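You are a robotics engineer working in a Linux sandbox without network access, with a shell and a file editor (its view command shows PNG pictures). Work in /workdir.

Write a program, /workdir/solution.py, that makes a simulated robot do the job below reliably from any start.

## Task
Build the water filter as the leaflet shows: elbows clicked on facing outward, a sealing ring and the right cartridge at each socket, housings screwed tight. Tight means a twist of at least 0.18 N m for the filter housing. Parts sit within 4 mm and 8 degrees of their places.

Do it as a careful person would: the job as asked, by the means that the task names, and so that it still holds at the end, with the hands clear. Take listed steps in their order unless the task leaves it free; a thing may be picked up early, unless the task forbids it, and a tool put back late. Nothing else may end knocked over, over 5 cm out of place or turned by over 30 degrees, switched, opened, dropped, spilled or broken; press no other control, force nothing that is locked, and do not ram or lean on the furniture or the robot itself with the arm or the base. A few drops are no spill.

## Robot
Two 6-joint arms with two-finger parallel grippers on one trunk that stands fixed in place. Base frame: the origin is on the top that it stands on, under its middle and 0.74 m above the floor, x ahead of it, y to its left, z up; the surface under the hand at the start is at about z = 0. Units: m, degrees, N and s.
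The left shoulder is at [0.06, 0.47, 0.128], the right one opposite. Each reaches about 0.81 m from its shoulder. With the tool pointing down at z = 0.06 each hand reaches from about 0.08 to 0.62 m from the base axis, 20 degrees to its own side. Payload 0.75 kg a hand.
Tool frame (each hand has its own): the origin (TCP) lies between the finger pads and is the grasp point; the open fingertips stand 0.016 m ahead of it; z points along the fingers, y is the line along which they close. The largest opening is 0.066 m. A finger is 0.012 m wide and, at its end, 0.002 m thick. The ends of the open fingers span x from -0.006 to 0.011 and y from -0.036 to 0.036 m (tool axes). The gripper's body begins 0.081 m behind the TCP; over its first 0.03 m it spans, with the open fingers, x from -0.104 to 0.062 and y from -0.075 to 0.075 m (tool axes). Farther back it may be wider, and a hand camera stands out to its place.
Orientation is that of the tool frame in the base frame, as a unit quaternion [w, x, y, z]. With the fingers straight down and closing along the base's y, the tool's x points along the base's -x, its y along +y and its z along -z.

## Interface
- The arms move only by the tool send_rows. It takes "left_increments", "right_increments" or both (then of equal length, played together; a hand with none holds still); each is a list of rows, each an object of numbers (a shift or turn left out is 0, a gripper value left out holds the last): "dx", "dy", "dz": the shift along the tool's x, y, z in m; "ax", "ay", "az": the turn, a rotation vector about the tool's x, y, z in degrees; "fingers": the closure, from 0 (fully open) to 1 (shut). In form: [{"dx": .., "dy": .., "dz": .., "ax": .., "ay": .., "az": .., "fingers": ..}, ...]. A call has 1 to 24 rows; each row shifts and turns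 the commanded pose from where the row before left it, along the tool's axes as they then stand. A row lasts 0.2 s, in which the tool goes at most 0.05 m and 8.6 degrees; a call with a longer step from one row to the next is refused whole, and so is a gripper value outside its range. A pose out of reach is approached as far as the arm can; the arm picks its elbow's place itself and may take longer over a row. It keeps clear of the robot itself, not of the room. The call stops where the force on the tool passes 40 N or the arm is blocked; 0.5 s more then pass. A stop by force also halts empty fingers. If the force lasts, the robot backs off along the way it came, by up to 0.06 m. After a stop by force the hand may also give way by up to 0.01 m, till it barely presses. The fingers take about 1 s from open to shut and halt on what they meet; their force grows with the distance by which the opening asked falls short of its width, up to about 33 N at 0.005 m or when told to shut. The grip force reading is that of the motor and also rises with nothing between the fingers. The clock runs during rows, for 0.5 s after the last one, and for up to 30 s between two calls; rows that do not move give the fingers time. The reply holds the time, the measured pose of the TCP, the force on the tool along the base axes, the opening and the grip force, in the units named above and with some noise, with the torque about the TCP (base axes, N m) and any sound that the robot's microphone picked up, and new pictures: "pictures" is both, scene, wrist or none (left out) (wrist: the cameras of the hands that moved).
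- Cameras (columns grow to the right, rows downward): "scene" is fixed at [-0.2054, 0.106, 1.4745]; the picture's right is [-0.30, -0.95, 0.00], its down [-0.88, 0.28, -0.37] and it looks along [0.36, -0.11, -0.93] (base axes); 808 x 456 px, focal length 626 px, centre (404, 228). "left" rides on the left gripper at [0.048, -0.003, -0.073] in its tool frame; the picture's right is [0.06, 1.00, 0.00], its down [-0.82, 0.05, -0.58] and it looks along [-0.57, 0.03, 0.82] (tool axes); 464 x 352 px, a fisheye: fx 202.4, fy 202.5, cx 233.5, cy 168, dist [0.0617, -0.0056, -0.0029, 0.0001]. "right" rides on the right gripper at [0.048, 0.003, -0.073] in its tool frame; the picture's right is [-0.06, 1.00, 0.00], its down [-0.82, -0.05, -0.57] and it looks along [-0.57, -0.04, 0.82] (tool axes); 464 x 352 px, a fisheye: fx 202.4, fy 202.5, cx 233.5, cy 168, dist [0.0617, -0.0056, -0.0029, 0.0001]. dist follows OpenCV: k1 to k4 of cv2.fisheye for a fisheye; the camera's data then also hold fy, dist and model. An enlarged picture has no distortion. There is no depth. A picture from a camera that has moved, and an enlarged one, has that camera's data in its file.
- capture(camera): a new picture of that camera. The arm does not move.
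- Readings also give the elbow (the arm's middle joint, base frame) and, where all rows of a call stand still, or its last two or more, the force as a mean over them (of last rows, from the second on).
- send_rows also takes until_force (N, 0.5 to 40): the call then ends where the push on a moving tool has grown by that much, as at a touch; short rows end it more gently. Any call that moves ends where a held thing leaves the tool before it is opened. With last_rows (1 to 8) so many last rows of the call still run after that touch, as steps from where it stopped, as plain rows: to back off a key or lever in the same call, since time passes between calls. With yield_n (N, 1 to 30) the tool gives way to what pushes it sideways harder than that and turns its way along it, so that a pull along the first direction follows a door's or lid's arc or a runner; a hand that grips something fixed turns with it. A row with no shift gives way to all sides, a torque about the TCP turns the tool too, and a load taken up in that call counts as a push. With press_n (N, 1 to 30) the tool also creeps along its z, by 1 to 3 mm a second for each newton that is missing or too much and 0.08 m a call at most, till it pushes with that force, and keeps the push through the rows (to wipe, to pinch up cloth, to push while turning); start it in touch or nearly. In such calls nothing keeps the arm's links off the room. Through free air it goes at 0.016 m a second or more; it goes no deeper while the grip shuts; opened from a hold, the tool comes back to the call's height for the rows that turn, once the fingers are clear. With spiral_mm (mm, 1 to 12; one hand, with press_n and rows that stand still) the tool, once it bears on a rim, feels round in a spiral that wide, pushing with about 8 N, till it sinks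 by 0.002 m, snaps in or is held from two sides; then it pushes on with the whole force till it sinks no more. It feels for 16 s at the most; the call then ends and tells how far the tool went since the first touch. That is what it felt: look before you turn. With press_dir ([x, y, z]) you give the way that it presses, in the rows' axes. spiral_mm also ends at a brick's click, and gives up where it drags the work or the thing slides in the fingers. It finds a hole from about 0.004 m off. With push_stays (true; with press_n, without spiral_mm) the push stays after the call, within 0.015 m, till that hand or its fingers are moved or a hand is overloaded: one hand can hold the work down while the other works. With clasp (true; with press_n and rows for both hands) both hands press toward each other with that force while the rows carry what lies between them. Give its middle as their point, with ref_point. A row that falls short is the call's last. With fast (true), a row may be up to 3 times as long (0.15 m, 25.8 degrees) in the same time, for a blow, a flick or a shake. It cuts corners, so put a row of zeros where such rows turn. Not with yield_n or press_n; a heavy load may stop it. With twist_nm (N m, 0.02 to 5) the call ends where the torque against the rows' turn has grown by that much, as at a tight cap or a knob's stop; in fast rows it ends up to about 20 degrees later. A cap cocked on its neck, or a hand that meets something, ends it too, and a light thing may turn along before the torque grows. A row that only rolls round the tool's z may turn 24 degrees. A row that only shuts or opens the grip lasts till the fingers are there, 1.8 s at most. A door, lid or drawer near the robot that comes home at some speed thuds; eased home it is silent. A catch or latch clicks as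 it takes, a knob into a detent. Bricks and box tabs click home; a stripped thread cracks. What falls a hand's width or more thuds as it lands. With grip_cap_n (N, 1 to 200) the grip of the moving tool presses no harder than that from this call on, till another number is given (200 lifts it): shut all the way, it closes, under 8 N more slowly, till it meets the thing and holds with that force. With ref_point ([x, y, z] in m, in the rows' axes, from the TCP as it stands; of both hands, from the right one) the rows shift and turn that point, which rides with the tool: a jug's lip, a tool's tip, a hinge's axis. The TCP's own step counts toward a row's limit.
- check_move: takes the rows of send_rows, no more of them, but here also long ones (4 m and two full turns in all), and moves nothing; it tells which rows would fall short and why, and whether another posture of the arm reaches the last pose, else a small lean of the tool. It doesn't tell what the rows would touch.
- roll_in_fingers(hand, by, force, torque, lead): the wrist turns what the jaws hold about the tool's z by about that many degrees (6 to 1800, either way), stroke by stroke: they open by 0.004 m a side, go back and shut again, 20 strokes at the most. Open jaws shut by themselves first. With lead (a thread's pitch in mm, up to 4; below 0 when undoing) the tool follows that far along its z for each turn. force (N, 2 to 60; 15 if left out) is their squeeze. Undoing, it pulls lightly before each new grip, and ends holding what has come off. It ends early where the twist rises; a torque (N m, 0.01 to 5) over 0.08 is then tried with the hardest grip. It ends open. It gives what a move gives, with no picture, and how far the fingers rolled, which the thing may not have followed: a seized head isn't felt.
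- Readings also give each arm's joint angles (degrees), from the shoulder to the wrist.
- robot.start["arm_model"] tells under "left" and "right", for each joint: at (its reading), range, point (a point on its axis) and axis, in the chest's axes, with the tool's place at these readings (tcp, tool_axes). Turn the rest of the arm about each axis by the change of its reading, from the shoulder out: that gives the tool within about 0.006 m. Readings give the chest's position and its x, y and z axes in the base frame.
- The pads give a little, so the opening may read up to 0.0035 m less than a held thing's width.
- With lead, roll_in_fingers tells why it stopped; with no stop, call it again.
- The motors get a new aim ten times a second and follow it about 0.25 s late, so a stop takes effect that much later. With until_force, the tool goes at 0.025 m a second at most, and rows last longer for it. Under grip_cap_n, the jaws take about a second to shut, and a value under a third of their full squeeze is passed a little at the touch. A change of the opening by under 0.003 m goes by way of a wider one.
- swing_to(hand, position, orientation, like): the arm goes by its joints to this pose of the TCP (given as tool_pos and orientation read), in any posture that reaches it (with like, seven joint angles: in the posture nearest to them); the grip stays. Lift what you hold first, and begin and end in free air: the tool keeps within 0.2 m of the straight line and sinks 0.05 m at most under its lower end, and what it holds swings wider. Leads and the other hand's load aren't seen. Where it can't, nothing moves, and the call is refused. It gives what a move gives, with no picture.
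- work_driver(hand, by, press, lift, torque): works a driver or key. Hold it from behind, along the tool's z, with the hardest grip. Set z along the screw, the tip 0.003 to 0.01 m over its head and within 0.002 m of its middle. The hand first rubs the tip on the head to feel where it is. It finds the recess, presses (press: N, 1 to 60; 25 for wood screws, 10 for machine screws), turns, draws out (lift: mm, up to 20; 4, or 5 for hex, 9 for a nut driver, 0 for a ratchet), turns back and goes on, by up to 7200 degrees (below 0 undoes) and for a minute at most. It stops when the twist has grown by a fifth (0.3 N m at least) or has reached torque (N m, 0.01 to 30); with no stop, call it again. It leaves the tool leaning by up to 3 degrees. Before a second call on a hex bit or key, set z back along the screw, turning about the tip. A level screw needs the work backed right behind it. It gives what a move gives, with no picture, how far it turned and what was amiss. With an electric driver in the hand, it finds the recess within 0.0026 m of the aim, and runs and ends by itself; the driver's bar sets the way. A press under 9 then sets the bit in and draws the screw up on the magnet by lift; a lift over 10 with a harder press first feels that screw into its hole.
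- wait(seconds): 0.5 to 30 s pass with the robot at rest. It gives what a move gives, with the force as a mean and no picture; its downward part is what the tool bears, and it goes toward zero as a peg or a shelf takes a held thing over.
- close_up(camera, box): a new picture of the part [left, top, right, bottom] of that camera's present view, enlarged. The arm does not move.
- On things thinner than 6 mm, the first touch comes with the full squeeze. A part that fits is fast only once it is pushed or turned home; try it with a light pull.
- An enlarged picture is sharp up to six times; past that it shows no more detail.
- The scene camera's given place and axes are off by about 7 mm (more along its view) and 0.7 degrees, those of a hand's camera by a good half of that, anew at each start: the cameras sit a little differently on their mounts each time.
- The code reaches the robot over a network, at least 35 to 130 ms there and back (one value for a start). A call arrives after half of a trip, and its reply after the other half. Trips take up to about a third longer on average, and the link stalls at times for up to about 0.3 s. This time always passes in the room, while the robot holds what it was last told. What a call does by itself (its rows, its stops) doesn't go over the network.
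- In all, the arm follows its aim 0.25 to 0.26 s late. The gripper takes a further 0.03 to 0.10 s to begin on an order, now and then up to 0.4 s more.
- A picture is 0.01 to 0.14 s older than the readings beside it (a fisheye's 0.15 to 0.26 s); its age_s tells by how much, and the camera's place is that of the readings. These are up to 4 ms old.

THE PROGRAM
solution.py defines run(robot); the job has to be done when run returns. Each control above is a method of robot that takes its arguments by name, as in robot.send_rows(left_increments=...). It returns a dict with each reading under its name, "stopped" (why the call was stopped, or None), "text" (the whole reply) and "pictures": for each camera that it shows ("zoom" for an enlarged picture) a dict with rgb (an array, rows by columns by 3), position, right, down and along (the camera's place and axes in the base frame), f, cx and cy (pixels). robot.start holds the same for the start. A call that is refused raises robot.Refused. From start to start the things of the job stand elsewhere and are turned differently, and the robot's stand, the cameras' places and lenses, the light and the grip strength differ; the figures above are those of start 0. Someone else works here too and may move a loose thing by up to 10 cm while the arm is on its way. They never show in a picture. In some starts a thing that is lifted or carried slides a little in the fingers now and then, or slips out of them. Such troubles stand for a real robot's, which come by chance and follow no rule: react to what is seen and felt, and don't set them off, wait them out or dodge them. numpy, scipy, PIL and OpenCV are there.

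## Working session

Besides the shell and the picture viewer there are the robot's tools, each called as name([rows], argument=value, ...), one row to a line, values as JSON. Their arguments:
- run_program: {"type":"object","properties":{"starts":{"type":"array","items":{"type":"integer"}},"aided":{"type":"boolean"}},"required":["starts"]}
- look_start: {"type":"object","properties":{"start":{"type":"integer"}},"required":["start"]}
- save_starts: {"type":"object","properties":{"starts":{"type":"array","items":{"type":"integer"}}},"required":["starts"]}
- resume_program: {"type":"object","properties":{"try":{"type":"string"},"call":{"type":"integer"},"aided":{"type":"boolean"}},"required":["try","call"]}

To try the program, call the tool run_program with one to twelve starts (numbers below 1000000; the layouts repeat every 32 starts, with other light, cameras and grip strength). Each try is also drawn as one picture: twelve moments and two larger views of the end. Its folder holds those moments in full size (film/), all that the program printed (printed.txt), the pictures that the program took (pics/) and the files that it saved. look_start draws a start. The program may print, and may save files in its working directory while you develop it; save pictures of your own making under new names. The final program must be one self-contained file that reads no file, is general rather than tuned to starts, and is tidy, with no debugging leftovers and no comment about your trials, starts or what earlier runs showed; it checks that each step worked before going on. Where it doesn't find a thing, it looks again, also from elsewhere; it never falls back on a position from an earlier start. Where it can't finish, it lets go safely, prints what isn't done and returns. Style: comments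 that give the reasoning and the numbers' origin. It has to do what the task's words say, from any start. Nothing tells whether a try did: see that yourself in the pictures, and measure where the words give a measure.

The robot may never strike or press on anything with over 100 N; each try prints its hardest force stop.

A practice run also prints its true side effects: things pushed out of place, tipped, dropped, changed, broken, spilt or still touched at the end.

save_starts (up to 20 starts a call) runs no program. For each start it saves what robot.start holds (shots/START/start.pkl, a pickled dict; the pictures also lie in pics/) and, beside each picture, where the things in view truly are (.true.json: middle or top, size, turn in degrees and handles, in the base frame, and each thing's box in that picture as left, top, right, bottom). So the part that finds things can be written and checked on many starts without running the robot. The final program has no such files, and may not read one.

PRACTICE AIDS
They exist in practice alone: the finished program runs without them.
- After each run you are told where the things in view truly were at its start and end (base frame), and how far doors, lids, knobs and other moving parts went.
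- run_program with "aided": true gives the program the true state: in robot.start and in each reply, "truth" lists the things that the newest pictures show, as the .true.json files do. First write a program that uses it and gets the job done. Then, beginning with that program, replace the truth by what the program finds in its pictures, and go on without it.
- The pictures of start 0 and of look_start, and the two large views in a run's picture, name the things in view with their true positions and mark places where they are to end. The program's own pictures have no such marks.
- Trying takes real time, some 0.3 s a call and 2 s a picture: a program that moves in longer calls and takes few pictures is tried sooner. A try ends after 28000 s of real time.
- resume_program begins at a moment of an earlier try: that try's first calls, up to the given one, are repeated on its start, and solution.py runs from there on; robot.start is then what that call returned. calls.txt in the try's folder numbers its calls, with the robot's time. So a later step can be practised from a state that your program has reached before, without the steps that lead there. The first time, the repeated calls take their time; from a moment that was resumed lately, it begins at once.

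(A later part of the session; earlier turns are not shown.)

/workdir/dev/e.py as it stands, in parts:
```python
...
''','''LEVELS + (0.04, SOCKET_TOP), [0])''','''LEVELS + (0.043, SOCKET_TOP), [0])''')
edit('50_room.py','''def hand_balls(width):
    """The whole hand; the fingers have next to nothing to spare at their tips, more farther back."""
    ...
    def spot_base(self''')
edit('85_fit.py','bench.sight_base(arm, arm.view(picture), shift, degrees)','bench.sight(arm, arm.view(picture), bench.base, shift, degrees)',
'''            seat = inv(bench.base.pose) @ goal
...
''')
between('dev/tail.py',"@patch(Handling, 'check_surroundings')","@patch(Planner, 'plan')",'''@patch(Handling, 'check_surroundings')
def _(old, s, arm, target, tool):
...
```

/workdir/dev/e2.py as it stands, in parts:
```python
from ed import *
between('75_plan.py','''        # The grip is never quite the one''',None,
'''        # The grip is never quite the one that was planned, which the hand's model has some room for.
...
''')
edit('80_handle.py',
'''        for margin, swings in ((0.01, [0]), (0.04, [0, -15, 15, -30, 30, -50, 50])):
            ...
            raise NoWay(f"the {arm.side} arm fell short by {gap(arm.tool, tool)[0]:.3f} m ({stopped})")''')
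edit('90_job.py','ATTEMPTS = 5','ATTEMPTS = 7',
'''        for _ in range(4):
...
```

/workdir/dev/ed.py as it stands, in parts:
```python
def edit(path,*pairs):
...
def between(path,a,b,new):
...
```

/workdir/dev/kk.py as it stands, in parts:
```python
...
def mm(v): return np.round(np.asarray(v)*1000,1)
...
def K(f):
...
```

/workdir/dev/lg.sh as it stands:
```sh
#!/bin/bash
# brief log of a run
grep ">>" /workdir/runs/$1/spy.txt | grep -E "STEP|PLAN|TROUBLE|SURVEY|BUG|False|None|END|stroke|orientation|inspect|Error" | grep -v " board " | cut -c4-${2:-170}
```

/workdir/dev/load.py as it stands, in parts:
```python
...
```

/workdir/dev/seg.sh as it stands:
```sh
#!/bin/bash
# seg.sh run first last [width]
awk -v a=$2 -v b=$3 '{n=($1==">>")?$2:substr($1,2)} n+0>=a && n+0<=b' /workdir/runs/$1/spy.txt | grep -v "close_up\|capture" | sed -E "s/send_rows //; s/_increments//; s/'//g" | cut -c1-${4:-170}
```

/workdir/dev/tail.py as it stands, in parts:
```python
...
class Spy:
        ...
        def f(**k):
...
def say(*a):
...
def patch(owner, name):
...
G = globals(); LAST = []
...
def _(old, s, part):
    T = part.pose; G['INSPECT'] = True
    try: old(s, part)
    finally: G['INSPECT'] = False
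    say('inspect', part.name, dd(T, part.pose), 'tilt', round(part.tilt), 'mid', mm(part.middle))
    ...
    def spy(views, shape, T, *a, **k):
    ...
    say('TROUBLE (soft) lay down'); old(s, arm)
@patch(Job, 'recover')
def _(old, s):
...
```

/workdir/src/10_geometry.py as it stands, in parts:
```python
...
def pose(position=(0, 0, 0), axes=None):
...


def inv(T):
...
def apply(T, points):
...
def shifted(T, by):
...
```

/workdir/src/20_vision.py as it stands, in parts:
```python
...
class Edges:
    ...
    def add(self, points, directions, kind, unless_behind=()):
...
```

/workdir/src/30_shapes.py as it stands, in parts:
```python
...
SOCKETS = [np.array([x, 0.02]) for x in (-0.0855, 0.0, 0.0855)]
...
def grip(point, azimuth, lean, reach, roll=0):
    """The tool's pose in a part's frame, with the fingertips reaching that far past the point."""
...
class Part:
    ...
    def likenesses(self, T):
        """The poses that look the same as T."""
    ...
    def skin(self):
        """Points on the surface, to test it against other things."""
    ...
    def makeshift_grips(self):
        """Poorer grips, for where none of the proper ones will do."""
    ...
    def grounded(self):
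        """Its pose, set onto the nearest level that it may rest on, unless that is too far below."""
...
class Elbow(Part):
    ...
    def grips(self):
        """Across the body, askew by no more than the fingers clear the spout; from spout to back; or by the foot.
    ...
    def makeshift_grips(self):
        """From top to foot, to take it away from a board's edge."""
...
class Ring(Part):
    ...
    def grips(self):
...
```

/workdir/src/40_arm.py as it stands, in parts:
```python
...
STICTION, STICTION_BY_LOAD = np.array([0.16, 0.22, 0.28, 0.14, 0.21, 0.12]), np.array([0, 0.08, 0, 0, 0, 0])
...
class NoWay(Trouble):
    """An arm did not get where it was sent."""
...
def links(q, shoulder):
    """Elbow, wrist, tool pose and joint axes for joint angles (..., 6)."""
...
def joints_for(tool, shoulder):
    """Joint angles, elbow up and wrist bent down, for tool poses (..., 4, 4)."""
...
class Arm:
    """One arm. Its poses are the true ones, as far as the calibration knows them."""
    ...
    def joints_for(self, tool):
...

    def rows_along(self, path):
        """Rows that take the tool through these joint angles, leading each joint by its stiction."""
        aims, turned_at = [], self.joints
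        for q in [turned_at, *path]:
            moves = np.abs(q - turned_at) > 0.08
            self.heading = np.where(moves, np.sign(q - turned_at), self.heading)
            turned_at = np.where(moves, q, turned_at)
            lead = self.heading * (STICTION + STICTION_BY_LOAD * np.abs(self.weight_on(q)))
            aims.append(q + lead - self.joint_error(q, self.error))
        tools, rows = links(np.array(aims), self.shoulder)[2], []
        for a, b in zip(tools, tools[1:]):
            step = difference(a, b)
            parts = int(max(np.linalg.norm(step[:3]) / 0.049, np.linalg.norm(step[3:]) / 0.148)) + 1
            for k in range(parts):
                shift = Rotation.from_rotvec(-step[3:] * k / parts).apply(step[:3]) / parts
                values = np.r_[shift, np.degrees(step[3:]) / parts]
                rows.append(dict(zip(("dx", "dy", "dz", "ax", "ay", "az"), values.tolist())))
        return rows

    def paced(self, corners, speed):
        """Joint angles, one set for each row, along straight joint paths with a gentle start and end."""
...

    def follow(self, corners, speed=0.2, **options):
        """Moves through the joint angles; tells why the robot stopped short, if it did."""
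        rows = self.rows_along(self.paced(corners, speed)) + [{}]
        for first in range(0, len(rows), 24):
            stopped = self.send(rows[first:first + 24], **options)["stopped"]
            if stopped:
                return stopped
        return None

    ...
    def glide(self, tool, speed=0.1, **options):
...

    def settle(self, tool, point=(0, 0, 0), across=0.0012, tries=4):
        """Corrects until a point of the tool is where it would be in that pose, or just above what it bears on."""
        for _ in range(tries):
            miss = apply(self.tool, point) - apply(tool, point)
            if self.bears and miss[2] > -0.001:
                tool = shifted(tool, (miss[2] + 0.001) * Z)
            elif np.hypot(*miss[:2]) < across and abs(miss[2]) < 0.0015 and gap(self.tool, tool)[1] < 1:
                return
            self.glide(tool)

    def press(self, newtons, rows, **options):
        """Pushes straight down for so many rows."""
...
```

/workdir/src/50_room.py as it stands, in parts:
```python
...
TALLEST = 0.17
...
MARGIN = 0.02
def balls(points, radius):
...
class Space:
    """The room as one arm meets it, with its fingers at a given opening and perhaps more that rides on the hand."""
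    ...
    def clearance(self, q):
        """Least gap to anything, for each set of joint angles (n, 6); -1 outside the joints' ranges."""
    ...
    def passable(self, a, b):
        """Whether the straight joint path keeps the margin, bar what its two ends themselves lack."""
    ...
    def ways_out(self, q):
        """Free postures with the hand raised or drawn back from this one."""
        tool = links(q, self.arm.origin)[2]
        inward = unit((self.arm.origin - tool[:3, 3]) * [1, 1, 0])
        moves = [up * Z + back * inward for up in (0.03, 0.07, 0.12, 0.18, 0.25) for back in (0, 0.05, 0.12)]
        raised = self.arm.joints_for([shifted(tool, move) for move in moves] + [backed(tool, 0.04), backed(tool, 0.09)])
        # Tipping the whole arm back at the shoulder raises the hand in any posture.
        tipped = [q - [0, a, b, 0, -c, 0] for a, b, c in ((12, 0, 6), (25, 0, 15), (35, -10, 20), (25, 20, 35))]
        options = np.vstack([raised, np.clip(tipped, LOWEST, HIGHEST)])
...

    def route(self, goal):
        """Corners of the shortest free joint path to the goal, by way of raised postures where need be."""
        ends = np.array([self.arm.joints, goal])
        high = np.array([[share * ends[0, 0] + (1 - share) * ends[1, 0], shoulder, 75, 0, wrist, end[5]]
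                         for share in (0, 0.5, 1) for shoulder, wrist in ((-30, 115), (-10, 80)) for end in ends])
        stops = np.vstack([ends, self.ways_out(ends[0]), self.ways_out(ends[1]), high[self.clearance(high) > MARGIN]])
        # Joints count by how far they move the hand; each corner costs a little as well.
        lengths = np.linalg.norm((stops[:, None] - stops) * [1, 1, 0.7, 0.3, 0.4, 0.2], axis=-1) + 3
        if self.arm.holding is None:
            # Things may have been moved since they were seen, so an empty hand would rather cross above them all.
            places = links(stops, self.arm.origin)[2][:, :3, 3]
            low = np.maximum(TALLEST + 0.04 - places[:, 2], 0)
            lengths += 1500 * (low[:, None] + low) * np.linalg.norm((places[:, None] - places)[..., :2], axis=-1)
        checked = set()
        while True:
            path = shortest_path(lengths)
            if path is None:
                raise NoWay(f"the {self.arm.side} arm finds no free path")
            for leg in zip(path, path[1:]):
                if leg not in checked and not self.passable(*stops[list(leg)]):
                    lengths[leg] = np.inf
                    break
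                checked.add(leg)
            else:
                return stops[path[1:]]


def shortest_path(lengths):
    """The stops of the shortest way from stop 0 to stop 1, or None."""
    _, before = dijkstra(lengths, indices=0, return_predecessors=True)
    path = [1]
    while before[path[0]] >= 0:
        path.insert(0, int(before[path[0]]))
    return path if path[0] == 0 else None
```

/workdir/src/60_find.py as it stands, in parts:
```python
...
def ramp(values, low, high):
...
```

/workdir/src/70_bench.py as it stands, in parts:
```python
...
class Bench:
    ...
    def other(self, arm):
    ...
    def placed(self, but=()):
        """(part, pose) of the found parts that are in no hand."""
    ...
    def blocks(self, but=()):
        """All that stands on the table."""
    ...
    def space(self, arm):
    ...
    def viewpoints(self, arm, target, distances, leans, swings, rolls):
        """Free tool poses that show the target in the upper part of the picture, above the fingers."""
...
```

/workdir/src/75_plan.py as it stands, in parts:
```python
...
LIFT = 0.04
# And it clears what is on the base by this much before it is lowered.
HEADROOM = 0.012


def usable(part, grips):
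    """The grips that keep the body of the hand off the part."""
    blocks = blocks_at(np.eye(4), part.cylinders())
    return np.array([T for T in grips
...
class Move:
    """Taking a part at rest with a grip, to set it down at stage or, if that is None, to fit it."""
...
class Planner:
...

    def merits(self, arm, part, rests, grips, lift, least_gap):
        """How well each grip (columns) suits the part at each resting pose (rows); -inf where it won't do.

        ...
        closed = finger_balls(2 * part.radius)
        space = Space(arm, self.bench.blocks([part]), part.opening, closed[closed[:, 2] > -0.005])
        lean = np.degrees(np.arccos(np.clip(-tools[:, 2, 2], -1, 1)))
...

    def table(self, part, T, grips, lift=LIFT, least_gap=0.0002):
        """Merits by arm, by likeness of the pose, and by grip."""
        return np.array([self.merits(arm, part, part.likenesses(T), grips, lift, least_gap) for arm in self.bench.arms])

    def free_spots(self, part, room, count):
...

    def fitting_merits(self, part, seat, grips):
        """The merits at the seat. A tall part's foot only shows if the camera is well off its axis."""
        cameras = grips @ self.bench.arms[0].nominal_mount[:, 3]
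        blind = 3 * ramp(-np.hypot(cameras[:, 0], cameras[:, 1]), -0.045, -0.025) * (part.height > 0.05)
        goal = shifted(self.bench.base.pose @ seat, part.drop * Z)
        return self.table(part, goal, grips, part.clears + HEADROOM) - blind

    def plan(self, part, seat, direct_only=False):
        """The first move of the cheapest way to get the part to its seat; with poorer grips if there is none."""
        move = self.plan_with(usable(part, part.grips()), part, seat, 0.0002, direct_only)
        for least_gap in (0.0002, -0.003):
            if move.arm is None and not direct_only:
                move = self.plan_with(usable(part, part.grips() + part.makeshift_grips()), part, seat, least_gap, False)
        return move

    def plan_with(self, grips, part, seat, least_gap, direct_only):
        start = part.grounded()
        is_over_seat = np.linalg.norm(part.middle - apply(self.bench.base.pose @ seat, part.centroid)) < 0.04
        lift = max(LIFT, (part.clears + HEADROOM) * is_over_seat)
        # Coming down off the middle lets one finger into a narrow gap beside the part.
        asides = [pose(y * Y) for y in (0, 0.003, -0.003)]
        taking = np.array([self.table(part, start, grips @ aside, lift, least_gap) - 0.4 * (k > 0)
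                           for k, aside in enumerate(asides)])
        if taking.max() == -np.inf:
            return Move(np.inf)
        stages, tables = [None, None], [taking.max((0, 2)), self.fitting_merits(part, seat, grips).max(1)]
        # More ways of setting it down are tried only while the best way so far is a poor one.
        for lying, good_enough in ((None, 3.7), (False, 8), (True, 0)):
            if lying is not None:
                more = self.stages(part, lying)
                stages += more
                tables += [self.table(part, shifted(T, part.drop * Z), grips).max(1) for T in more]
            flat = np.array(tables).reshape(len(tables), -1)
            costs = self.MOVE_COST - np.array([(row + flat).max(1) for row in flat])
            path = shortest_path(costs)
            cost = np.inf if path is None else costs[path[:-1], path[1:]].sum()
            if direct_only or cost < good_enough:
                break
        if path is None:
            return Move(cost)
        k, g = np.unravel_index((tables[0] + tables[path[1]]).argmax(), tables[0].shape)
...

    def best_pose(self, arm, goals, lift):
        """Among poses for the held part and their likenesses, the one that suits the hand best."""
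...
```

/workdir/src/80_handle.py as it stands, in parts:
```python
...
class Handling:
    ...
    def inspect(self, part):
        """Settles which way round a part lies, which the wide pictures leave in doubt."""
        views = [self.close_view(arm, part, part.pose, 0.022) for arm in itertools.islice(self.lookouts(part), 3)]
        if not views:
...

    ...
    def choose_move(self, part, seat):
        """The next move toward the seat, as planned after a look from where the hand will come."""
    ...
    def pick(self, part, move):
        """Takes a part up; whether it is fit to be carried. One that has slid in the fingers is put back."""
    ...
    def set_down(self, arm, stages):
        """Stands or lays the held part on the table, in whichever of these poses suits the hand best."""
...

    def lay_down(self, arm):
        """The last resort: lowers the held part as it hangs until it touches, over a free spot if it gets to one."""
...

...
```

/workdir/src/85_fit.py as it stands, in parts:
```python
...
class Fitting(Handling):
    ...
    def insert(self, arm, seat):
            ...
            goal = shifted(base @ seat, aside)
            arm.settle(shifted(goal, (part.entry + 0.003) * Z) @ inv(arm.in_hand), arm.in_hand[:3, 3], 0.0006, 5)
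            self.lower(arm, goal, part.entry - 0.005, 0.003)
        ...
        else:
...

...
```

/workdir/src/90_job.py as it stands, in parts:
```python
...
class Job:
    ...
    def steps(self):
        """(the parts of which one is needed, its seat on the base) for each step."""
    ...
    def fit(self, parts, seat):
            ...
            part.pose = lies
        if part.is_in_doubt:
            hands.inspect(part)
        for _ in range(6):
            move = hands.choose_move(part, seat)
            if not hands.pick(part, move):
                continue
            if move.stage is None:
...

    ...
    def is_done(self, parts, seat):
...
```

run_program(starts=[37,41,42,45])

```text
start 37: the program ran to its end; ended at 1559 s after 907 calls; force stops 0; side effects: none; picture: runs/038_start37/film.png
truly, at the start (base frame, m): filter base middle [0.348, -0.031, 0.027], turned 43.0 degrees; sealing ring middle [0.266, 0.367, 0.023], turned 80.0 degrees; sediment cartridge middle [0.39, 0.248, 0.065], turned -82.0 degrees; sealing ring middle [0.251, 0.287, 0.023], turned 80.0 degrees; carbon cartridge middle [0.414, 0.16, 0.065], turned -155.0 degrees; sealing ring middle [0.236, 0.206, 0.023], turned 80.0 degrees; membrane cartridge middle [0.423, 0.347, 0.065], turned -140.0 degrees; filter housing middle [0.412, -0.256, 0.075], turned -150.0 degrees; filter housing middle [0.315, -0.379, 0.075], turned -162.0 degrees; filter housing middle [0.313, -0.492, 0.063], turned -149.0 degrees; blue elbow middle [0.295, -0.208, 0.028], turned 133.0 degrees; green elbow middle [0.18, -0.273, 0.009], turned 108.0 degrees; ribbed board middle [0.32, 0.274, 0.014], turned -100.0 degrees; peg board middle [0.335, -0.333, 0.012], turned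 -98.0 degrees; leaflet middle [0.634, 0.035, 0.133], turned -90.0 degrees
truly, at the end (base frame, m): filter base middle [0.347, -0.032, 0.027], turned 44.0 degrees; sealing ring middle [0.395, 0.042, 0.033], turned 77.0 degrees; sediment cartridge middle [0.272, -0.078, 0.083], turned -157.0 degrees; sealing ring middle [0.271, -0.078, 0.033], turned -42.0 degrees; carbon cartridge middle [0.334, -0.018, 0.083], turned -125.0 degrees; sealing ring middle [0.334, -0.019, 0.033], turned -56.0 degrees; membrane cartridge middle [0.395, 0.042, 0.083], turned -6.0 degrees; filter housing middle [0.395, 0.042, 0.097], turned 159.0 degrees; filter housing middle [0.272, -0.078, 0.097], turned -154.0 degrees; filter housing middle [0.333, -0.018, 0.097], turned -156.0 degrees; blue elbow middle [0.297, -0.146, 0.046], turned 44.0 degrees; green elbow middle [0.462, 0.015, 0.046], turned 44.0 degrees; peg board middle [0.335, -0.333, 0.012], turned -98.0 degrees; ribbed board middle [0.32, 0.274, 0.014], turned -100.0 degrees; folded t-shirt middle [0.325, 0.7, 0.03], turned -89.0 degrees; red t-shirt middle [0.114, 0.692, 0.02], its own corners (two of the hem, then the upper outer ends) [[0.07, 0.713, 0.001], [0.101, 0.709, 0.002], [0.052, 0.722, 0.003], [0.144, 0.638, 0.001]], the middle of its top edge [0.121, 0.761, 0.002], 28% lying open
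Setback: the right hand met something.
Setback: the left hand met something.
The filter is built.

start 41: the program ran to its end; ended at 1240 s after 746 calls; force stops 0; side effects: none; picture: runs/038_start41/film.png
truly, at the start (base frame, m): filter base middle [0.284, -0.046, 0.027], turned 51.0 degrees; sealing ring middle [0.28, 0.352, 0.023], turned 87.0 degrees; sediment cartridge middle [0.459, 0.263, 0.065], turned -65.0 degrees; sealing ring middle [0.275, 0.27, 0.023], turned 87.0 degrees; carbon cartridge middle [0.445, 0.173, 0.065], turned -83.0 degrees; sealing ring middle [0.27, 0.188, 0.023], turned 87.0 degrees; membrane cartridge middle [0.454, 0.465, 0.015], turned 171.0 degrees; filter housing middle [0.449, -0.248, 0.075], turned -18.0 degrees; filter housing middle [0.445, -0.338, 0.075], turned 54.0 degrees; filter housing middle [0.342, -0.438, 0.075], turned 86.0 degrees; blue elbow middle [0.296, -0.293, 0.028], turned 16.0 degrees; green elbow middle [0.307, -0.363, 0.028], turned -125.0 degrees; ribbed board middle [0.345, 0.266, 0.014], turned -93.0 degrees; peg board middle [0.356, -0.337, 0.012], turned -90.0 degrees; leaflet middle [0.616, -0.017, 0.133], turned -94.0 degrees
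truly, at the end (base frame, m): filter base middle [0.281, -0.045, 0.027], turned 52.0 degrees; sealing ring middle [0.266, -0.033, 0.033], turned -9.0 degrees; sediment cartridge middle [0.212, -0.101, 0.083], turned 153.0 degrees; sealing ring middle [0.212, -0.1, 0.033], turned -133.0 degrees; carbon cartridge middle [0.265, -0.034, 0.083], turned 60.0 degrees; sealing ring middle [0.318, 0.035, 0.033], turned 20.0 degrees; membrane cartridge middle [0.318, 0.035, 0.083], turned -53.0 degrees; filter housing middle [0.265, -0.033, 0.097], turned -47.0 degrees; filter housing middle [0.212, -0.101, 0.097], turned 175.0 degrees; filter housing middle [0.318, 0.035, 0.097], turned 58.0 degrees; blue elbow middle [0.246, -0.165, 0.046], turned 52.0 degrees; green elbow middle [0.388, 0.017, 0.046], turned 52.0 degrees; peg board middle [0.356, -0.337, 0.012], turned -90.0 degrees; ribbed board middle [0.345, 0.266, 0.014], turned -93.0 degrees; folded t-shirt middle [0.325, 0.7, 0.03], turned -89.0 degrees; folded t-shirt middle [0.333, 0.703, 0.01], turned -91.0 degrees
The filter is built.

start 42: the program ran to its end; ended at 1480 s after 872 calls; force stops 0; side effects: none; picture: runs/038_start42/film.png
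truly, at the start (base frame, m): filter base middle [0.248, -0.072, 0.027], turned 3.0 degrees; sealing ring middle [0.28, 0.315, 0.023], turned 85.0 degrees; sediment cartridge middle [0.426, 0.225, 0.065], turned -18.0 degrees; sealing ring middle [0.273, 0.234, 0.023], turned 85.0 degrees; carbon cartridge middle [0.456, 0.125, 0.065], turned -101.0 degrees; sealing ring middle [0.266, 0.152, 0.023], turned 85.0 degrees; membrane cartridge middle [0.431, 0.428, 0.015], turned -13.0 degrees; filter housing middle [0.408, -0.214, 0.075], turned -2.0 degrees; filter housing middle [0.383, -0.315, 0.075], turned 86.0 degrees; filter housing middle [0.418, -0.405, 0.075], turned -33.0 degrees; blue elbow middle [0.187, -0.207, 0.009], turned -77.0 degrees; green elbow middle [0.289, -0.305, 0.028], turned 141.0 degrees; ribbed board middle [0.343, 0.228, 0.014], turned -95.0 degrees; peg board middle [0.343, -0.313, 0.012], turned -94.0 degrees; leaflet middle [0.615, -0.049, 0.133], turned -93.0 degrees
truly, at the end (base frame, m): filter base middle [0.245, -0.075, 0.027], turned 5.0 degrees; sealing ring middle [0.243, -0.055, 0.033], turned -149.0 degrees; sediment cartridge middle [0.158, -0.063, 0.083], turned -34.0 degrees; sealing ring middle [0.158, -0.062, 0.033], turned 31.0 degrees; carbon cartridge middle [0.244, -0.056, 0.083], turned 69.0 degrees; sealing ring middle [0.329, -0.048, 0.033], turned 164.0 degrees; membrane cartridge middle [0.329, -0.049, 0.083], turned -40.0 degrees; filter housing middle [0.158, -0.062, 0.097], turned 101.0 degrees; filter housing middle [0.243, -0.055, 0.097], turned -94.0 degrees; filter housing middle [0.329, -0.048, 0.097], turned -95.0 degrees; blue elbow middle [0.134, -0.131, 0.046], turned 6.0 degrees; green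 elbow middle [0.364, -0.112, 0.046], turned 5.0 degrees; peg board middle [0.343, -0.313, 0.012], turned -94.0 degrees; ribbed board middle [0.343, 0.228, 0.014], turned -95.0 degrees; folded t-shirt middle [0.326, 0.7, 0.03], turned -89.0 degrees; red t-shirt middle [0.114, 0.692, 0.02], its own corners (two of the hem, then the upper outer ends) [[0.07, 0.713, 0.001], [0.102, 0.709, 0.002], [0.052, 0.722, 0.003], [0.145, 0.638, 0.001]], the middle of its top edge [0.122, 0.761, 0.002], 28% lying open
Setback: the left arm finds no free path.
The filter is built.

start 45: the program ran to its end; ended at 887 s after 380 calls; force stops 0; side effects: none; picture: runs/038_start45/film.png
truly, at the start (base frame, m): filter base middle [0.239, -0.055, 0.027], turned 163.0 degrees; sealing ring middle [0.28, 0.303, 0.023], turned 79.0 degrees; sediment cartridge middle [0.428, 0.197, 0.065], turned 108.0 degrees; sealing ring middle [0.265, 0.222, 0.023], turned 79.0 degrees; carbon cartridge middle [0.396, 0.123, 0.065], turned -116.0 degrees; sealing ring middle [0.249, 0.142, 0.023], turned 79.0 degrees; membrane cartridge middle [0.388, 0.415, 0.053], turned -170.0 degrees; filter housing middle [0.443, -0.223, 0.075], turned 7.0 degrees; filter housing middle [0.361, -0.307, 0.075], turned 86.0 degrees; filter housing middle [0.369, -0.54, 0.028], turned 177.0 degrees; blue elbow middle [0.337, -0.23, 0.028], turned -74.0 degrees; green elbow middle [0.266, -0.356, 0.028], turned -172.0 degrees; ribbed board middle [0.334, 0.209, 0.014], turned -101.0 degrees; peg board middle [0.356, -0.34, 0.012], turned -88.0 degrees; leaflet middle [0.614, -0.091, 0.133], turned -86.0 degrees
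truly, at the end (base frame, m): filter base middle [0.239, -0.055, 0.027], turned 163.0 degrees; sealing ring middle [0.28, 0.303, 0.023], turned 79.0 degrees; sediment cartridge middle [0.428, 0.197, 0.065], turned 108.0 degrees; sealing ring middle [0.265, 0.222, 0.023], turned 79.0 degrees; carbon cartridge middle [0.396, 0.123, 0.065], turned -116.0 degrees; sealing ring middle [0.249, 0.142, 0.023], turned 79.0 degrees; membrane cartridge middle [0.388, 0.415, 0.053], turned -170.0 degrees; filter housing middle [0.443, -0.223, 0.075], turned 7.0 degrees; filter housing middle [0.361, -0.307, 0.075], turned 86.0 degrees; filter housing middle [0.369, -0.54, 0.028], turned 177.0 degrees; blue elbow middle [0.394, -0.243, 0.028], turned -96.0 degrees; green elbow middle [0.266, -0.356, 0.028], turned -172.0 degrees; peg board middle [0.356, -0.34, 0.012], turned -88.0 degrees; ribbed board middle [0.334, 0.209, 0.014], turned -101.0 degrees; folded t-shirt middle [0.326, 0.7, 0.03], turned -89.0 degrees; folded t-shirt middle [0.334, 0.703, 0.01], turned -91.0 degrees
Setback: the blue elbow is not where it was.
Setback: no way was found to bring the blue elbow to its place.
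Setback: no way was found to bring the blue elbow to its place.
Setback: no way was found to bring the blue elbow to its place.
Setback: no way was found to bring the blue elbow to its place.
Setback: no way was found to bring the blue elbow to its place.
Setback: no way was found to bring the blue elbow to its place.
Giving up: 7 attempts at a step have failed.
Not done: blue elbow, green elbow, sealing ring, sealing ring, sealing ring, sediment cartridge, carbon cartridge, membrane cartridge, filter housing, filter housing, filter housing.
```

```bash
cd /workdir/dev; cat > tr.sh <<'E'
#!/bin/bash
# troubles of all runs with this prefix
for r in /workdir/runs/$1_*; do echo "== $(basename $r): $(tail -1 $r/printed.txt)"; grep ">>" $r/spy.txt | grep -E "TROUBLE|BUG|False|END|Error|missing \['" | grep -v " board " | cut -c4-${2:-130} | head -${3:-14}; grep -c "stopped.*force on the tool passed\|blocked" $r/spy.txt;  grep -o "^#[0-9]* .*heard: [a-z, ]*" $r/spy.txt | sed -E 's/^(#[0-9]+) .*heard: /\1 /' | tr '\n' ' '; echo; done
E
chmod +x tr.sh; ./tr.sh 038
```

```text
== 038_start37: The filter is built.
126 TROUBLE the right hand met something
550 TROUBLE the left hand met something
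907 END t=1558.8 real=1774 cpu=195
0
#111 snap #254 snap 
== 038_start41: The filter is built.
746 END t=1240.2 real=1440 cpu=136
0
#116 snap #163 snap 
== 038_start42: The filter is built.
413 TROUBLE the left arm finds no free path
872 END t=1480.4 real=1709 cpu=153
0
#138 snap #186 snap 
== 038_start45: Not done: blue elbow, green elbow, sealing ring, sealing ring, sealing ring, sediment cartridge, carbon cartridge, membrane cartridge, filter housing, filter housing, filter housing.
82 TROUBLE the blue elbow is not where it was
132 TROUBLE no way was found to bring the blue elbow to its place
180 TROUBLE no way was found to bring the blue elbow to its place
228 TROUBLE no way was found to bring the blue elbow to its place
276 TROUBLE no way was found to bring the blue elbow to its place
326 TROUBLE no way was found to bring the blue elbow to its place
375 TROUBLE no way was found to bring the blue elbow to its place
375 TROUBLE 7 attempts at a step have failed
380 END t=887.2 real=872 cpu=230
0
```

```bash
cd /workdir/dev; ./seg.sh 038_start37 117 128 200; echo; ./seg.sh 038_start37 540 552 200; echo; ./seg.sh 038_start42 396 416 200
```

```text
#117 t=211.7 {right: 16} [0.207, -0.2681, 0.0778] F[-0.2, 0.1, 1.0] M[-0.12, 0.06, 0.01] w=0.0439 
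#119 t=217.2 {right: 23} [0.158, -0.2722, 0.0731] F[0.4, 1.3, 1.2] M[0.06, 0.09, 0.04] w=0.0439 
#121 t=221.8 {right: 19} [0.1606, -0.272, 0.0703] F[-0.2, 3.0, 0.6] M[-0.12, -0.03, -0.05] w=0.0439 
>> 122 orientation 0.95 3
>> 122 inspect green elbow [ 0.3 -0.7 -1.1]mm [-4.4  3.1 -3. ]deg tilt 94 mid [ 189.6 -275.4    8.3]
>> 122 PLAN green elbow [ 189.6 -275.4    8.3] tilt 94 cost 8.1 right lean 34 grip 60 [ 6.4 -9.7 31.2] stage [ 107.5 -128.2    0. ] 0 7s
>> 122 around
#123 t=244.8 {right: 2, grip_cap_n: 200} [0.161, -0.2738, 0.0693] F[-0.1, 1.4, -1.6] M[0.01, 0.0, 0.03] w=0.0439 
#124 t=249.1 {right: 18} [0.1511, -0.2977, 0.0598] F[-0.1, 3.4, 0.0] M[-0.04, 0.0, -0.07] w=0.0439 
>> 125 see True sup 0.96 n159 [-1.7  5.2  4.3]mm [-1.9 -0.5 -0.1]deg
#126 t=250.4 {right: 6} [0.1512, -0.2979, 0.0597] F[-0.8, 1.4, 0.5] M[-0.08, 0.0, -0.08] w=0.0439 right hand out of reach, approached as far as the arm can: row 1 (row 1: the arm would meet the robots
>> 126 TROUBLE the right hand met something
>> 126 RECOVER
#127 t=251.4 {left: 2, grip_cap_n: 200} [0.2549, 0.4049, 0.3006] F[-0.4, 0.0, 0.2] M[0.03, 0.02, -0.01] w=0.0664 
#128 t=252.4 {left: 2, grip_cap_n: 200} [0.2549, 0.4049, 0.3006] F[1.1, 0.8, 0.5] M[0.0, 0.0, 0.03] w=0.0664 

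#540 t=877.9 {left: 2, grip_cap_n: 200} [0.2507, 0.4088, 0.2921] F[-1.0, 0.8, -0.3] M[-0.04, -0.01, -0.03] w=0.0658 
#541 t=881.6 {left: 15} [0.392, 0.0373, 0.2066] F[-2.2, 3.2, -0.9] M[-0.08, -0.01, -0.04] w=0.0658 
>> 542 see True sup 0.83 n132 [-0.8 -0.6  0.6]mm [ 0.1 -0.2 -0. ]deg
#543 t=883.7 {left: 5} [0.393, 0.0406, 0.1882] F[5.7, -6.3, 2.8] M[0.07, 0.04, 0.02] w=0.0658 
#544 t=884.7 {left: 2} [0.3922, 0.0416, 0.1827] F[4.4, -7.5, 1.8] M[0.02, 0.11, 0.01] w=0.0658 
>> 545 see True sup 0.80 n134 [-0.   0.5 -0.8]mm [ 0.1 -0.   0. ]deg
#546 t=887.0 {left: 6} [0.3949, 0.0409, 0.1672] F[4.5, -5.5, 2.4] M[0.07, 0.05, 0.03] w=0.0658 
#547 t=888.2 {left: 3} [0.3959, 0.0427, 0.1553] F[2.8, -4.7, 0.7] M[-0.05, 0.02, 0.0] w=0.0658 
#548 t=889.3 {left: 2} [0.3954, 0.0434, 0.1559] F[0.4, -0.3, -2.5] M[-0.04, -0.1, -0.06] w=0.0658 
#549 t=890.3 {left: 2} [0.3942, 0.0409, 0.1656] F[-1.6, 1.1, -0.9] M[0.01, -0.03, 0.0] w=0.0658 
#550 t=891.5 {left: 3} [0.3956, 0.0405, 0.1503] F[0.6, 0.1, 2.2] M[0.02, 0.07, 0.0] w=0.0658 
>> 550 TROUBLE the left hand met something
>> 550 RECOVER
#551 t=892.5 {left: 2, grip_cap_n: 200} [0.3956, 0.0406, 0.1499] F[0.8, -0.1, 1.1] M[0.05, 0.06, 0.06] w=0.0658 
#552 t=895.0 {left: 9} [0.3921, 0.0383, 0.2057] F[-1.8, 4.0, -1.4] M[-0.07, -0.04, -0.03] w=0.0658 

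>> 396 see True sup 0.99 n136 [ 0.6 -1.  -1.6]mm [-0.1  0.1  0. ]deg
>> 396 SEATED carbon cartridge True
>> 396 STEP sediment cartridge t=597.5 real=665 cpu=97
>> 396 PLAN sediment cartridge [431.6 224.8  64.6] tilt 0 cost 1.5 left lean 0 grip 0 [ 3.   0.  92.5]  1s
#397 t=604.8 {left: 17} [0.4296, 0.2241, 0.2663] F[1.9, -1.8, 0.1] M[-0.08, -0.1, 0.0] w=0.043 
>> 398 board left [-1.5  3.4 -0. ]mm [ 0.3  0.1 -0.1]deg
>> 398 around sed 0.89/1.0 [-1.5 -0.3 -0.1]
>> 398 PLAN sediment cartridge [430.2 224.6  64.5] tilt 1 cost 1.5 left lean 1 grip 0 [ 3.   0.  92.5]  1s
#399 t=607.7 {left: 2, grip_cap_n: 200} [0.4293, 0.2243, 0.2668] F[2.4, -1.5, -0.6] M[-0.08, -0.04, -0.02] w=0.043 
#400 t=609.5 {left: 6} [0.4256, 0.224, 0.1592] F[4.8, -1.8, 0.0] M[0.05, 0.1, -0.01] w=0.043 
>> 401 see True sup 0.92 n163 [-0.8  1.5 -1.5]mm [ 0.2  0.2 -0. ]deg
#402 t=611.4 {left: 6} [0.4285, 0.2225, 0.1344] F[0.7, 0.0, 1.2] M[0.07, 0.09, 0.0] w=0.043 
#403 t=612.6 {left: 3} [0.4266, 0.2237, 0.1314] F[3.0, -2.1, 1.1] M[0.03, 0.12, -0.04] w=0.043 
>> 404 see True sup 0.94 n166 [ 0.   0.1 -0.1]mm [0. 0. 0.]deg
#405 t=614.6 {left: 6} [0.4268, 0.226, 0.1064] F[0.6, 0.0, 1.4] M[-0.01, 0.11, 0.03] w=0.043 
#406 t=615.6 {left: 2} [0.4253, 0.2239, 0.1038] F[-1.7, 1.4, 0.4] M[0.03, 0.06, 0.0] w=0.043 
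#407 t=616.6 {left: 2} [0.4272, 0.2237, 0.1049] F[-2.2, 2.1, -0.2] M[0.06, 0.06, -0.02] w=0.043 
#408 t=617.8 {left: 2, grip_cap_n: 200} [0.4287, 0.2228, 0.1048] F[0.1, 0.1, 2.1] M[0.15, 0.09, -0.02] w=0.0302 
#409 t=619.8 {left: 7} [0.4255, 0.226, 0.1462] F[0.2, -0.7, -2.5] M[-0.08, -0.09, 0.03] w=0.0302 
>> 410 held True sup 0.94 n130 tool-in-part [-0.7 -0.1  0.1] [-0.4 -0.2 -0. ] w 0.0302 
#411 t=624.4 {left: 17} [0.2397, 0.0029, 0.2737] F[-2.3, 4.6, -3.1] M[-0.1, 0.04, 0.0] w=0.0298 
>> 412 base sup 0.99 n122 [-0.3 -1.2  0.4]mm [-0.2  0.  -0.1]deg local [-0.2 -1.1  0.4]mm [-0.2  0.   0.1]deg
>> 413 held True sup 0.91 n124 tool-in-part [-0.1 -0.   0.1] [ 0.1 -0.2 -0. ] w 0.0298 
>> 413 TROUBLE the left arm finds no free path
>> 413 RECOVER
#414 t=630.9 {left: 24} [0.444, 0.445, 0.1265] F[4.0, -1.1, -0.3] M[0.0, 0.03, -0.02] w=0.0298 
#415 t=631.7 {left: 1} [0.4436, 0.4453, 0.1262] F[4.5, -0.5, 0.5] M[0.03, 0.08, -0.01] w=0.0298 
>> 416 held True sup 0.86 n119 tool-in-part [ 0.1  0.1 -1.6] [ 0.5 -0.5 -0. ] w 0.0298 
```

```bash
cd /workdir/dev; grep "^#126 " ../runs/038_start37/spy.txt | cut -c100-500; grep -h "would meet" ../runs/0[23]*/spy.txt | grep -o "would meet[^)]*)" | sort | uniq -c; sed -n 1,30p pl1.py; grep -n "^126\|^ *126\|#126" ../runs/038_start37/calls.txt | cut -c1-600
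```

```text
 0.0, -0.08] w=0.0439 right hand out of reach, approached as far as the arm can: row 1 (row 1: the arm would meet the robot's body; short by 0.003 m and 1.0 degrees)
      1 would meet the robot's body; short by 0.003 m and 0.0 degrees)
      1 would meet the robot's body; short by 0.003 m and 1.0 degrees)
      1 would meet the robot's body; short by 0.004 m and 7.0 degrees)
      1 would meet the robot's body; short by 0.004 m and 8.0 degrees)
      2 would meet the robot's body; short by 0.005 m and 0.0 degrees)
      2 would meet the robot's body; short by 0.006 m and 0.0 degrees)
from sv2 import *
def seats(b):
    o=[(b.elbows[0],pose((*STEMS[0],.03),rz(180))),(b.elbows[1],pose((*STEMS[1],.03)))]
    for grp,src in ((b.rings,.25),(b.cartridges,.3),(b.housings,-.3)):
        ks=sorted(range(3),key=lambda k:-abs(apply(b.base.pose,[*SOCKETS[k],0])[1]-src))
        o+=[(grp[k],pose((*SOCKETS[k],grp[k].level))) for k in ks]
    return o
for k in sys.argv[1:]:
    b=pickle.load(open(f'/workdir/tmp/bench{k}.pkl','rb')); P=Planner(b); out=[]
    for p in b.elbows:
        a=min([rx(r) for r in (0,90,180,270)],key=lambda A:np.linalg.norm(A[2]-p.pose[2,:3])); R=p.pose[:3,:3]; R=aligning(R@a[2],Z)@R
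        lev=min(LEVELS,key=lambda l:abs(apply(p.resting(R,l),p.centroid)[2]-p.middle[2])); p.pose=shifted(p.resting(R,lev),p.middle*[1,1,0])
    for p,seat in seats(b):
        o=p.name[0]+p.kind[0]+('/' if p.tilt>30 else ' ')
        for n in range(4):
            t0=time.time(); m=P.plan(p,seat); dt=time.time()-t0
            if m.arm is None: o+='NONE'; break
            o+=f"{m.cost:.1f}{m.arm.side[0]}{angle((m.rest@m.grip)[:3,2],-Z):.0f}"+(f"[{dt:.0f}s]" if dt>5 else '')
            if m.stage is None: break
            p.pose=m.stage; o+='>'+('U' if p.tilt<30 else 'L')
        p.seat=seat; out.append(o)
    print(k,' | '.join(out),flush=True)
126:126 250.4 s send_rows
```

```bash
cd /workdir/dev; cat > q4.py <<'E'
from kk import *
j=K('038_start42/ck_396.pkl'); b=j.bench; P=j.hands.planner
parts,seat=[s for s in j.steps() if not j.is_done(*s)][0]; part=parts[0]
m=P.plan(part,seat); arm=m.arm; arm.holding=part; arm.in_hand=inv(m.grip)
goal=P.best_pose(arm,[b.base.pose@seat],part.clears+HEADROOM)
tool=shifted(goal,(part.clears+HEADROOM)*Z)@inv(arm.in_hand); sp=b.space(arm); q=arm.joints_for(tool)
print(mm(tool[:3,3]),q.round(),mm(sp.clearance(q)))
for k,bl in enumerate(sp.blocks):
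    s=Space(arm,[bl],arm.width,balls(apply(arm.in_hand,part.skin()),.002)); c=s.clearance(q)[0]
    if c<.03: print(k,mm(bl.centre),mm(bl.half),mm(c))
W=sp.ways_out(q); print(len(W))
for w in W:
    path=np.linspace(w,q,12); print(mm(links(w,arm.origin)[2][:3,3]),sp.passable(w,q),mm(sp.clearance(path)).round())
print(b.other(arm).tool[:3,3])
E
python3 q4.py; grep -n "413 TROUBLE" -B3 ../runs/038_start42/spy.txt | cut -c1-150;  ./lg.sh 038_start42 | sed -n '/413/,/STEP filter/p'
```

```text
[165.  -53.7 158.5] [ -79.   39.   44.    0.   97. -142.] [15.5]
0 [  0.   0. 400.] [ 60. 400.] 27.4
5 [163.6 -56.4  24.2] [23.  24.2] 15.5
18 [163.6 -56.4  32.5] [28.5  2.5] 29.0
6
[165.  -53.7 188.5] True [27. 28. 28. 28. 28. 28. 28. 27. 24. 21. 18. 16.]
[141.4  64.  188.5] False [33. 26. 20. 16. 14. 12. 13. 14. 17. 20. 21. 16.]
[141.4  64.  228.5] False [33. 26. 21. 16. 14. 13. 13. 14. 16. 20. 23. 16.]
[141.4  64.  278.5] False [31. 26. 21. 16. 14. 13. 13. 14. 16. 19. 23. 16.]
[165.  -53.7 198.5] True [26. 27. 28. 28. 28. 28. 28. 28. 27. 23. 19. 16.]
[142.9  56.7 365.9] False [21. 23. 22. 17. 14. 12. 13. 14. 17. 20. 24. 16.]
[ 0.25747132 -0.41408742  0.2965787 ]
590->> 412 base sup 0.99 n122 [-0.3 -1.2  0.4]mm [-0.2  0.  -0.1]deg local [-0.2 -1.1  0.4]mm [-0.2  0.   0.1]deg
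591-#413 t=624.4 close_up {'camera': 'left', 'box': [165, 41, 306, 218]}  F M w= 
592->> 413 held True sup 0.91 n124 tool-in-part [-0.1 -0.   0.1] [ 0.1 -0.2 -0. ] w 0.0298 
593:>> 413 TROUBLE the left arm finds no free path
413 TROUBLE the left arm finds no free path
466 SURVEY 13s missing [] leaflet True [True, True] base [251.  -71.3] 3.3
466 STEP sediment cartridge t=709.1 real=777 cpu=118
466 PLAN sediment cartridge [442.3 451.1  52.2] tilt 0 cost 1.5 left lean 0 grip 0 [ 3.   0.  92.5]  1s
507 STEP filter housing t=773.7 real=841 cpu=122
758 PLAN filter housing [ 413.3 -213.9   75. ] tilt 1 cost 1.5 right lean 1 grip 0 [  3.    0.  114.5]  1s
806 stroke right 19 lean 0
872 END t=1480.4 real=1709 cpu=153
```

```bash
cd /workdir/dev; cat > e3.py <<'E'
from ed import *
edit('75_plan.py',
'''    def merits(self, arm, part, rests, grips, lift, least_gap):''','''    def merits(self, arm, part, rests, grips, lift, least_gap, but=()):''',
'''Space(arm, self.bench.blocks([part]), part.opening''','''Space(arm, self.bench.blocks([part, *but]), part.opening''',
'''    def table(self, part, T, grips, lift=LIFT, least_gap=0.0002):
        """Merits by arm, by likeness of the pose, and by grip."""
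        return np.array([self.merits(arm, part, part.likenesses(T), grips, lift, least_gap) for arm in self.bench.arms])
''','''    def table(self, part, T, grips, lift=LIFT, least_gap=LEAST_GAP, but=()):
        """Merits by arm, by likeness of the pose, and by grip."""
        rests = part.likenesses(T)
        return np.array([self.merits(arm, part, rests, grips, lift, least_gap, but) for arm in self.bench.arms])

    def taking_merits(self, part, grips, lift=LIFT, least_gap=LEAST_GAP, but=()):
        """Such a table for each of the ASIDES, where the part rests now."""
        return np.array([self.table(part, part.grounded(), grips @ aside, lift, least_gap, but) - 0.4 * (k > 0)
                         for k, aside in enumerate(ASIDES)])

    def blocker(self, part):
        """A loose part that had better be moved away before this one is gripped, or None."""
        def ease(part, but=()):
            return self.taking_merits(part, usable(part, part.grips() + part.makeshift_grips()), but=but).max()

        def distance(other):
            return np.linalg.norm(other.middle - part.middle)

        # A grip with a merit of 0 leans by some 50 degrees or passes within 2 mm of something.
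        now = ease(part)
        if now > 0:
            return None
        loose = [other for other, _ in self.bench.placed([part]) if other.seat is None and distance(other) < 0.2]
        near = [other for other in sorted(loose, key=distance)[:4] if ease(other) > now]
        for others in (others for count in (1, 2, 3) for others in itertools.combinations(near, count)):
            if ease(part, others) > now + 2.5 * len(others):
                return others[0]
        return None
''',
'''HEADROOM = 0.012
''','''HEADROOM = 0.012
# A grip is ruled out where the hand would come nearer than this to something.
LEAST_GAP = 0.0002
# Coming down off the middle lets one finger into a narrow gap beside the part.
ASIDES = [pose(y * Y) for y in (0, 0.003, -0.003)]
''')
between('75_plan.py','    def fitting_merits(','    def best_pose(',
'''    def fitting_merits(self, part, seat, grips):
        """The merits by arm and grip at the seat. A tall part's foot only shows if the camera is well off its axis."""
        cameras = grips @ self.bench.arms[0].nominal_mount[:, 3]
        blind = 3 * ramp(-np.hypot(cameras[:, 0], cameras[:, 1]), -0.045, -0.025) * (part.height > 0.05)
        goal = shifted(self.bench.base.pose @ seat, part.drop * Z)
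        return self.table(part, goal, grips, part.clears + HEADROOM).max(1) - blind

    def plan(self, part, seat, direct_only=False):
        """The first move of the cheapest way to the seat or, if that is None, to some free spot.

        Poorer grips are tried if there is no such way, and at last those that may brush something."""
        move = self.plan_with(usable(part, part.grips()), part, seat, LEAST_GAP, direct_only)
        for least_gap in (LEAST_GAP, -0.003):
            if move.arm is None and not direct_only:
                move = self.plan_with(usable(part, part.grips() + part.makeshift_grips()), part, seat, least_gap, False)
        return move

    def plan_with(self, grips, part, seat, least_gap, direct_only):
        is_over_socket = any(np.linalg.norm((part.middle - apply(self.bench.base.pose, (*socket, 0)))[:2]) < 0.03
                             for socket in SOCKETS)
        lift = max(LIFT, (part.clears + HEADROOM) * is_over_socket)
        taking = self.taking_merits(part, grips, lift, least_gap)
        if taking.max() == -np.inf:
            return Move(np.inf)
        # Stop 0 is where it rests, stop 1 its seat, and the others are places to stand it in between.
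        stages, tables = [None, None], [taking.max((0, 2))]
        tables.append(np.zeros_like(tables[0]) if seat is None else self.fitting_merits(part, seat, grips))
        # More ways of setting it down are tried only while the best way so far is a poor one.
        for lying, good_enough in ((None, 3.7), (False, 8), (True, 0)):
            if lying is not None:
                more = self.stages(part, lying)
                stages += more
                tables += [self.table(part, shifted(T, part.drop * Z), grips).max(1) for T in more]
            flat = np.array(tables).reshape(len(tables), -1)
            costs = self.MOVE_COST - np.array([(row + flat).max(1) for row in flat])
            if seat is None:
                costs[0, 1] = np.inf
            path = shortest_path(costs)
            cost = np.inf if path is None else costs[path[:-1], path[1:]].sum()
            if direct_only or cost < good_enough:
                break
        if path is None:
            return Move(cost)
        k, g = np.unravel_index((tables[0] + tables[path[1]]).argmax(), tables[0].shape)
        aside, likeness = np.unravel_index(taking[:, k, :, g].argmax(), taking[:, k, :, g].shape)
        rest = part.likenesses(part.grounded())[likeness]
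        return Move(cost, self.bench.arms[k], rest, grips[g] @ ASIDES[aside], lift, stages[path[1]])

''')
edit('90_job.py',
'''        if part.is_in_doubt:
            hands.inspect(part)
        for _ in range(6):
            move = hands.choose_move(part, seat)
''','''        hands.inspect(part)
        hands.make_room(part)
        for _ in range(6):
            move = hands.choose_move(part, seat)
''')
edit('80_handle.py',
'''        """Settles which way round a part lies, which the wide pictures leave in doubt."""
''','''        """Settles which way round a part lies, where the wide pictures leave that in doubt."""
        if not part.is_in_doubt:
            return
''',
'''    def lay_down(self, arm):''','''    def make_room(self, part):
        """Stands those loose parts elsewhere that keep the hand from this one."""
        for _ in range(4):
            blocker = self.planner.blocker(part)
            if blocker is None:
                return
            self.inspect(blocker)
            move = self.choose_move(blocker, None)
            if self.pick(blocker, move):
                self.set_down(move.arm, [move.stage])

    def lay_down(self, arm):''')
edit('40_arm.py',
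'''    def rows_along(self, path):
        """Rows that take the tool through these joint angles, leading each joint by its stiction."""''',
'''    def rows_along(self, path, boldness):
        """Rows that take the tool through these joint angles, leading each joint by a share of its stiction."""''',
'''lead = self.heading * (STICTION''','''lead = boldness * self.heading * (STICTION''',
'''    def follow(self, corners, speed=0.2, **options):''','''    def follow(self, corners, speed=0.2, boldness=1.0, **options):''',
'''self.rows_along(self.paced(corners, speed))''','''self.rows_along(self.paced(corners, speed), boldness)''',
'''across=0.0012, tries=4):''','''across=0.0012, tries=5):''',
'''        for _ in range(tries):
            miss = apply(self.tool, point) - apply(tool, point)
''','''        boldness, last_miss = 1.0, np.zeros(3)
        for _ in range(tries):
            miss = apply(self.tool, point) - apply(tool, point)
            # Where the last correction left more than half of the miss on the other side, the lead was too much.
            if miss @ last_miss < -0.5 * last_miss @ last_miss:
                boldness *= 0.6
            last_miss = miss
''',
'''                return
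            self.glide(tool)
''','''                return
            self.glide(tool, boldness=boldness)
''')
edit('85_fit.py',', arm.in_hand[:3, 3], 0.0006, 5)',', arm.in_hand[:3, 3], 0.0006, 6)')
between('50_room.py','    def route(self, goal):','def shortest_path',
'''    def route(self, goal):
        """Corners of a short free joint path to the goal: by way of raised postures, or else of any free ones."""
        ends = np.array([self.arm.joints, goal])
        high = np.array([[share * ends[0, 0] + (1 - share) * ends[1, 0], shoulder, 75, 0, wrist, end[5]]
                         for share in (0, 0.5, 1) for shoulder, wrist in ((-30, 115), (-10, 80)) for end in ends])
        stops = np.vstack([ends, self.ways_out(ends[0]), self.ways_out(ends[1]), high[self.clearance(high) > MARGIN]])
        path = self.way_through(stops)
        if path is None:
            random = np.random.default_rng(0)
            strewn = np.linspace(*ends, 300) + random.normal(size=(300, 6)) * [12, 12, 20, 15, 15, 40]
            strewn = random.permutation(strewn[self.clearance(strewn) > 1.5 * MARGIN])[:70]
            path = self.way_through(np.vstack([stops, strewn]))
        if path is None:
            raise NoWay(f"the {self.arm.side} arm finds no free path")
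        return path

    def way_through(self, stops):
        """The shortest free path from the first of these postures to the second, or None."""
        # Joints count by how far they move the hand; each corner costs a little as well.
        lengths = np.linalg.norm((stops[:, None] - stops) * [1, 1, 0.7, 0.3, 0.4, 0.2], axis=-1) + 3
        if self.arm.holding is None:
            # Things may have been moved since they were seen, so an empty hand would rather cross above them all.
            places = links(stops, self.arm.origin)[2][:, :3, 3]
            low = np.maximum(TALLEST + 0.04 - places[:, 2], 0)
            lengths += 1500 * (low[:, None] + low) * np.linalg.norm((places[:, None] - places)[..., :2], axis=-1)
        checked = set()
        while True:
            path = shortest_path(lengths)
            if path is None:
                return None
            for leg in zip(path, path[1:]):
                if leg not in checked and not self.passable(*stops[list(leg)]):
                    lengths[leg] = np.inf
                    break
                checked.add(leg)
            else:
                return stops[path[1:]]


''')
edit('50_room.py','for back in (0, 0.05, 0.12)]','for back in (-0.03, 0, 0.05, 0.12)]')
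edit('dev/tail.py','''    T = part.pose; G['INSPECT'] = True
''','''    if not part.is_in_doubt: return
    T = part.pose; G['INSPECT'] = True
''','''@patch(Job, 'recover')''','''@patch(Planner, 'blocker')
def _(old, s, part):
    r = old(s, part)
    if r is not None: say('TROUBLE (soft) blocker', r.name, mm(r.middle))
    return r
@patch(Job, 'recover')''')
E
python3 e3.py; cat >> q4.py <<'E'
import time
start=arm.joints_for(pose((.24,.003,.274),tool[:3,:3]))
for T in b.viewpoints(arm,b.base.pose[:3,3],(.3,),(0,30),(0,),(-90,0,90)):
    Arm.joints=property(lambda s,q0=arm.joints_for(T): q0 if s is arm else s.read_joints)
    t=time.time()
    try: r=len(sp.route(q))
    except Trouble as e: r=e
    print(mm(T[:3,3]),r,round(time.time()-t,1))
E
python3 q4.py | tail -8; cat > q5.py <<'E'
from kk import *
import time
j=K(sorted(glob.glob('/workdir/runs/038_start45/ck_*.pkl'),key=lambda f:int(f.split('_')[-1][:-4]))[2]); b=j.bench; P=j.hands.planner
part=b.elbows[0]; print(mm(part.middle),part.tilt)
for k in range(3):
    t=time.time(); o=P.blocker(part); print(o and (o.name,mm(o.middle)),time.time()-t)
    if o is None: break
    m=P.plan(o,None); print(m.cost,m.arm.side,mm(m.stage[:3,3]),time.time()-t); o.pose=m.stage
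m=P.plan(part,j.steps()[0][1]); print(m.cost,m.stage)
E
python3 q5.py
```

```text
[165.  -53.7 188.5] True [27. 28. 28. 28. 28. 28. 28. 27. 24. 21. 18. 16.]
[141.4  64.  188.5] False [33. 26. 20. 16. 14. 12. 13. 14. 17. 20. 21. 16.]
[141.4  64.  228.5] False [33. 26. 21. 16. 14. 13. 13. 14. 16. 20. 23. 16.]
[141.4  64.  278.5] False [31. 26. 21. 16. 14. 13. 13. 14. 16. 19. 23. 16.]
[165.  -53.7 198.5] True [26. 27. 28. 28. 28. 28. 28. 28. 27. 23. 19. 16.]
[142.9  56.7 365.9] False [21. 23. 22. 17. 14. 12. 13. 14. 17. 20. 24. 16.]
[ 0.25747132 -0.41408742  0.2965787 ]
[213.1  41.9 190.5] 2 0.2
[ 389.9 -249.2   28.4] 5.8345132886886715
('filter housing', array([ 439.9, -226.5,   73.6])) 2.884916067123413
5.000362468986834 right [ 410.  -156.1    0. ] 5.823612689971924
None 0.14769387245178223
5.515645390073639 [[ 0.70710678  0.70710678  0.          0.58752513]
 [-0.70710678  0.70710678  0.         -0.42631301]
 [ 0.          0.          1.          0.        ]
 [ 0.          0.          0.          1.        ]]
```

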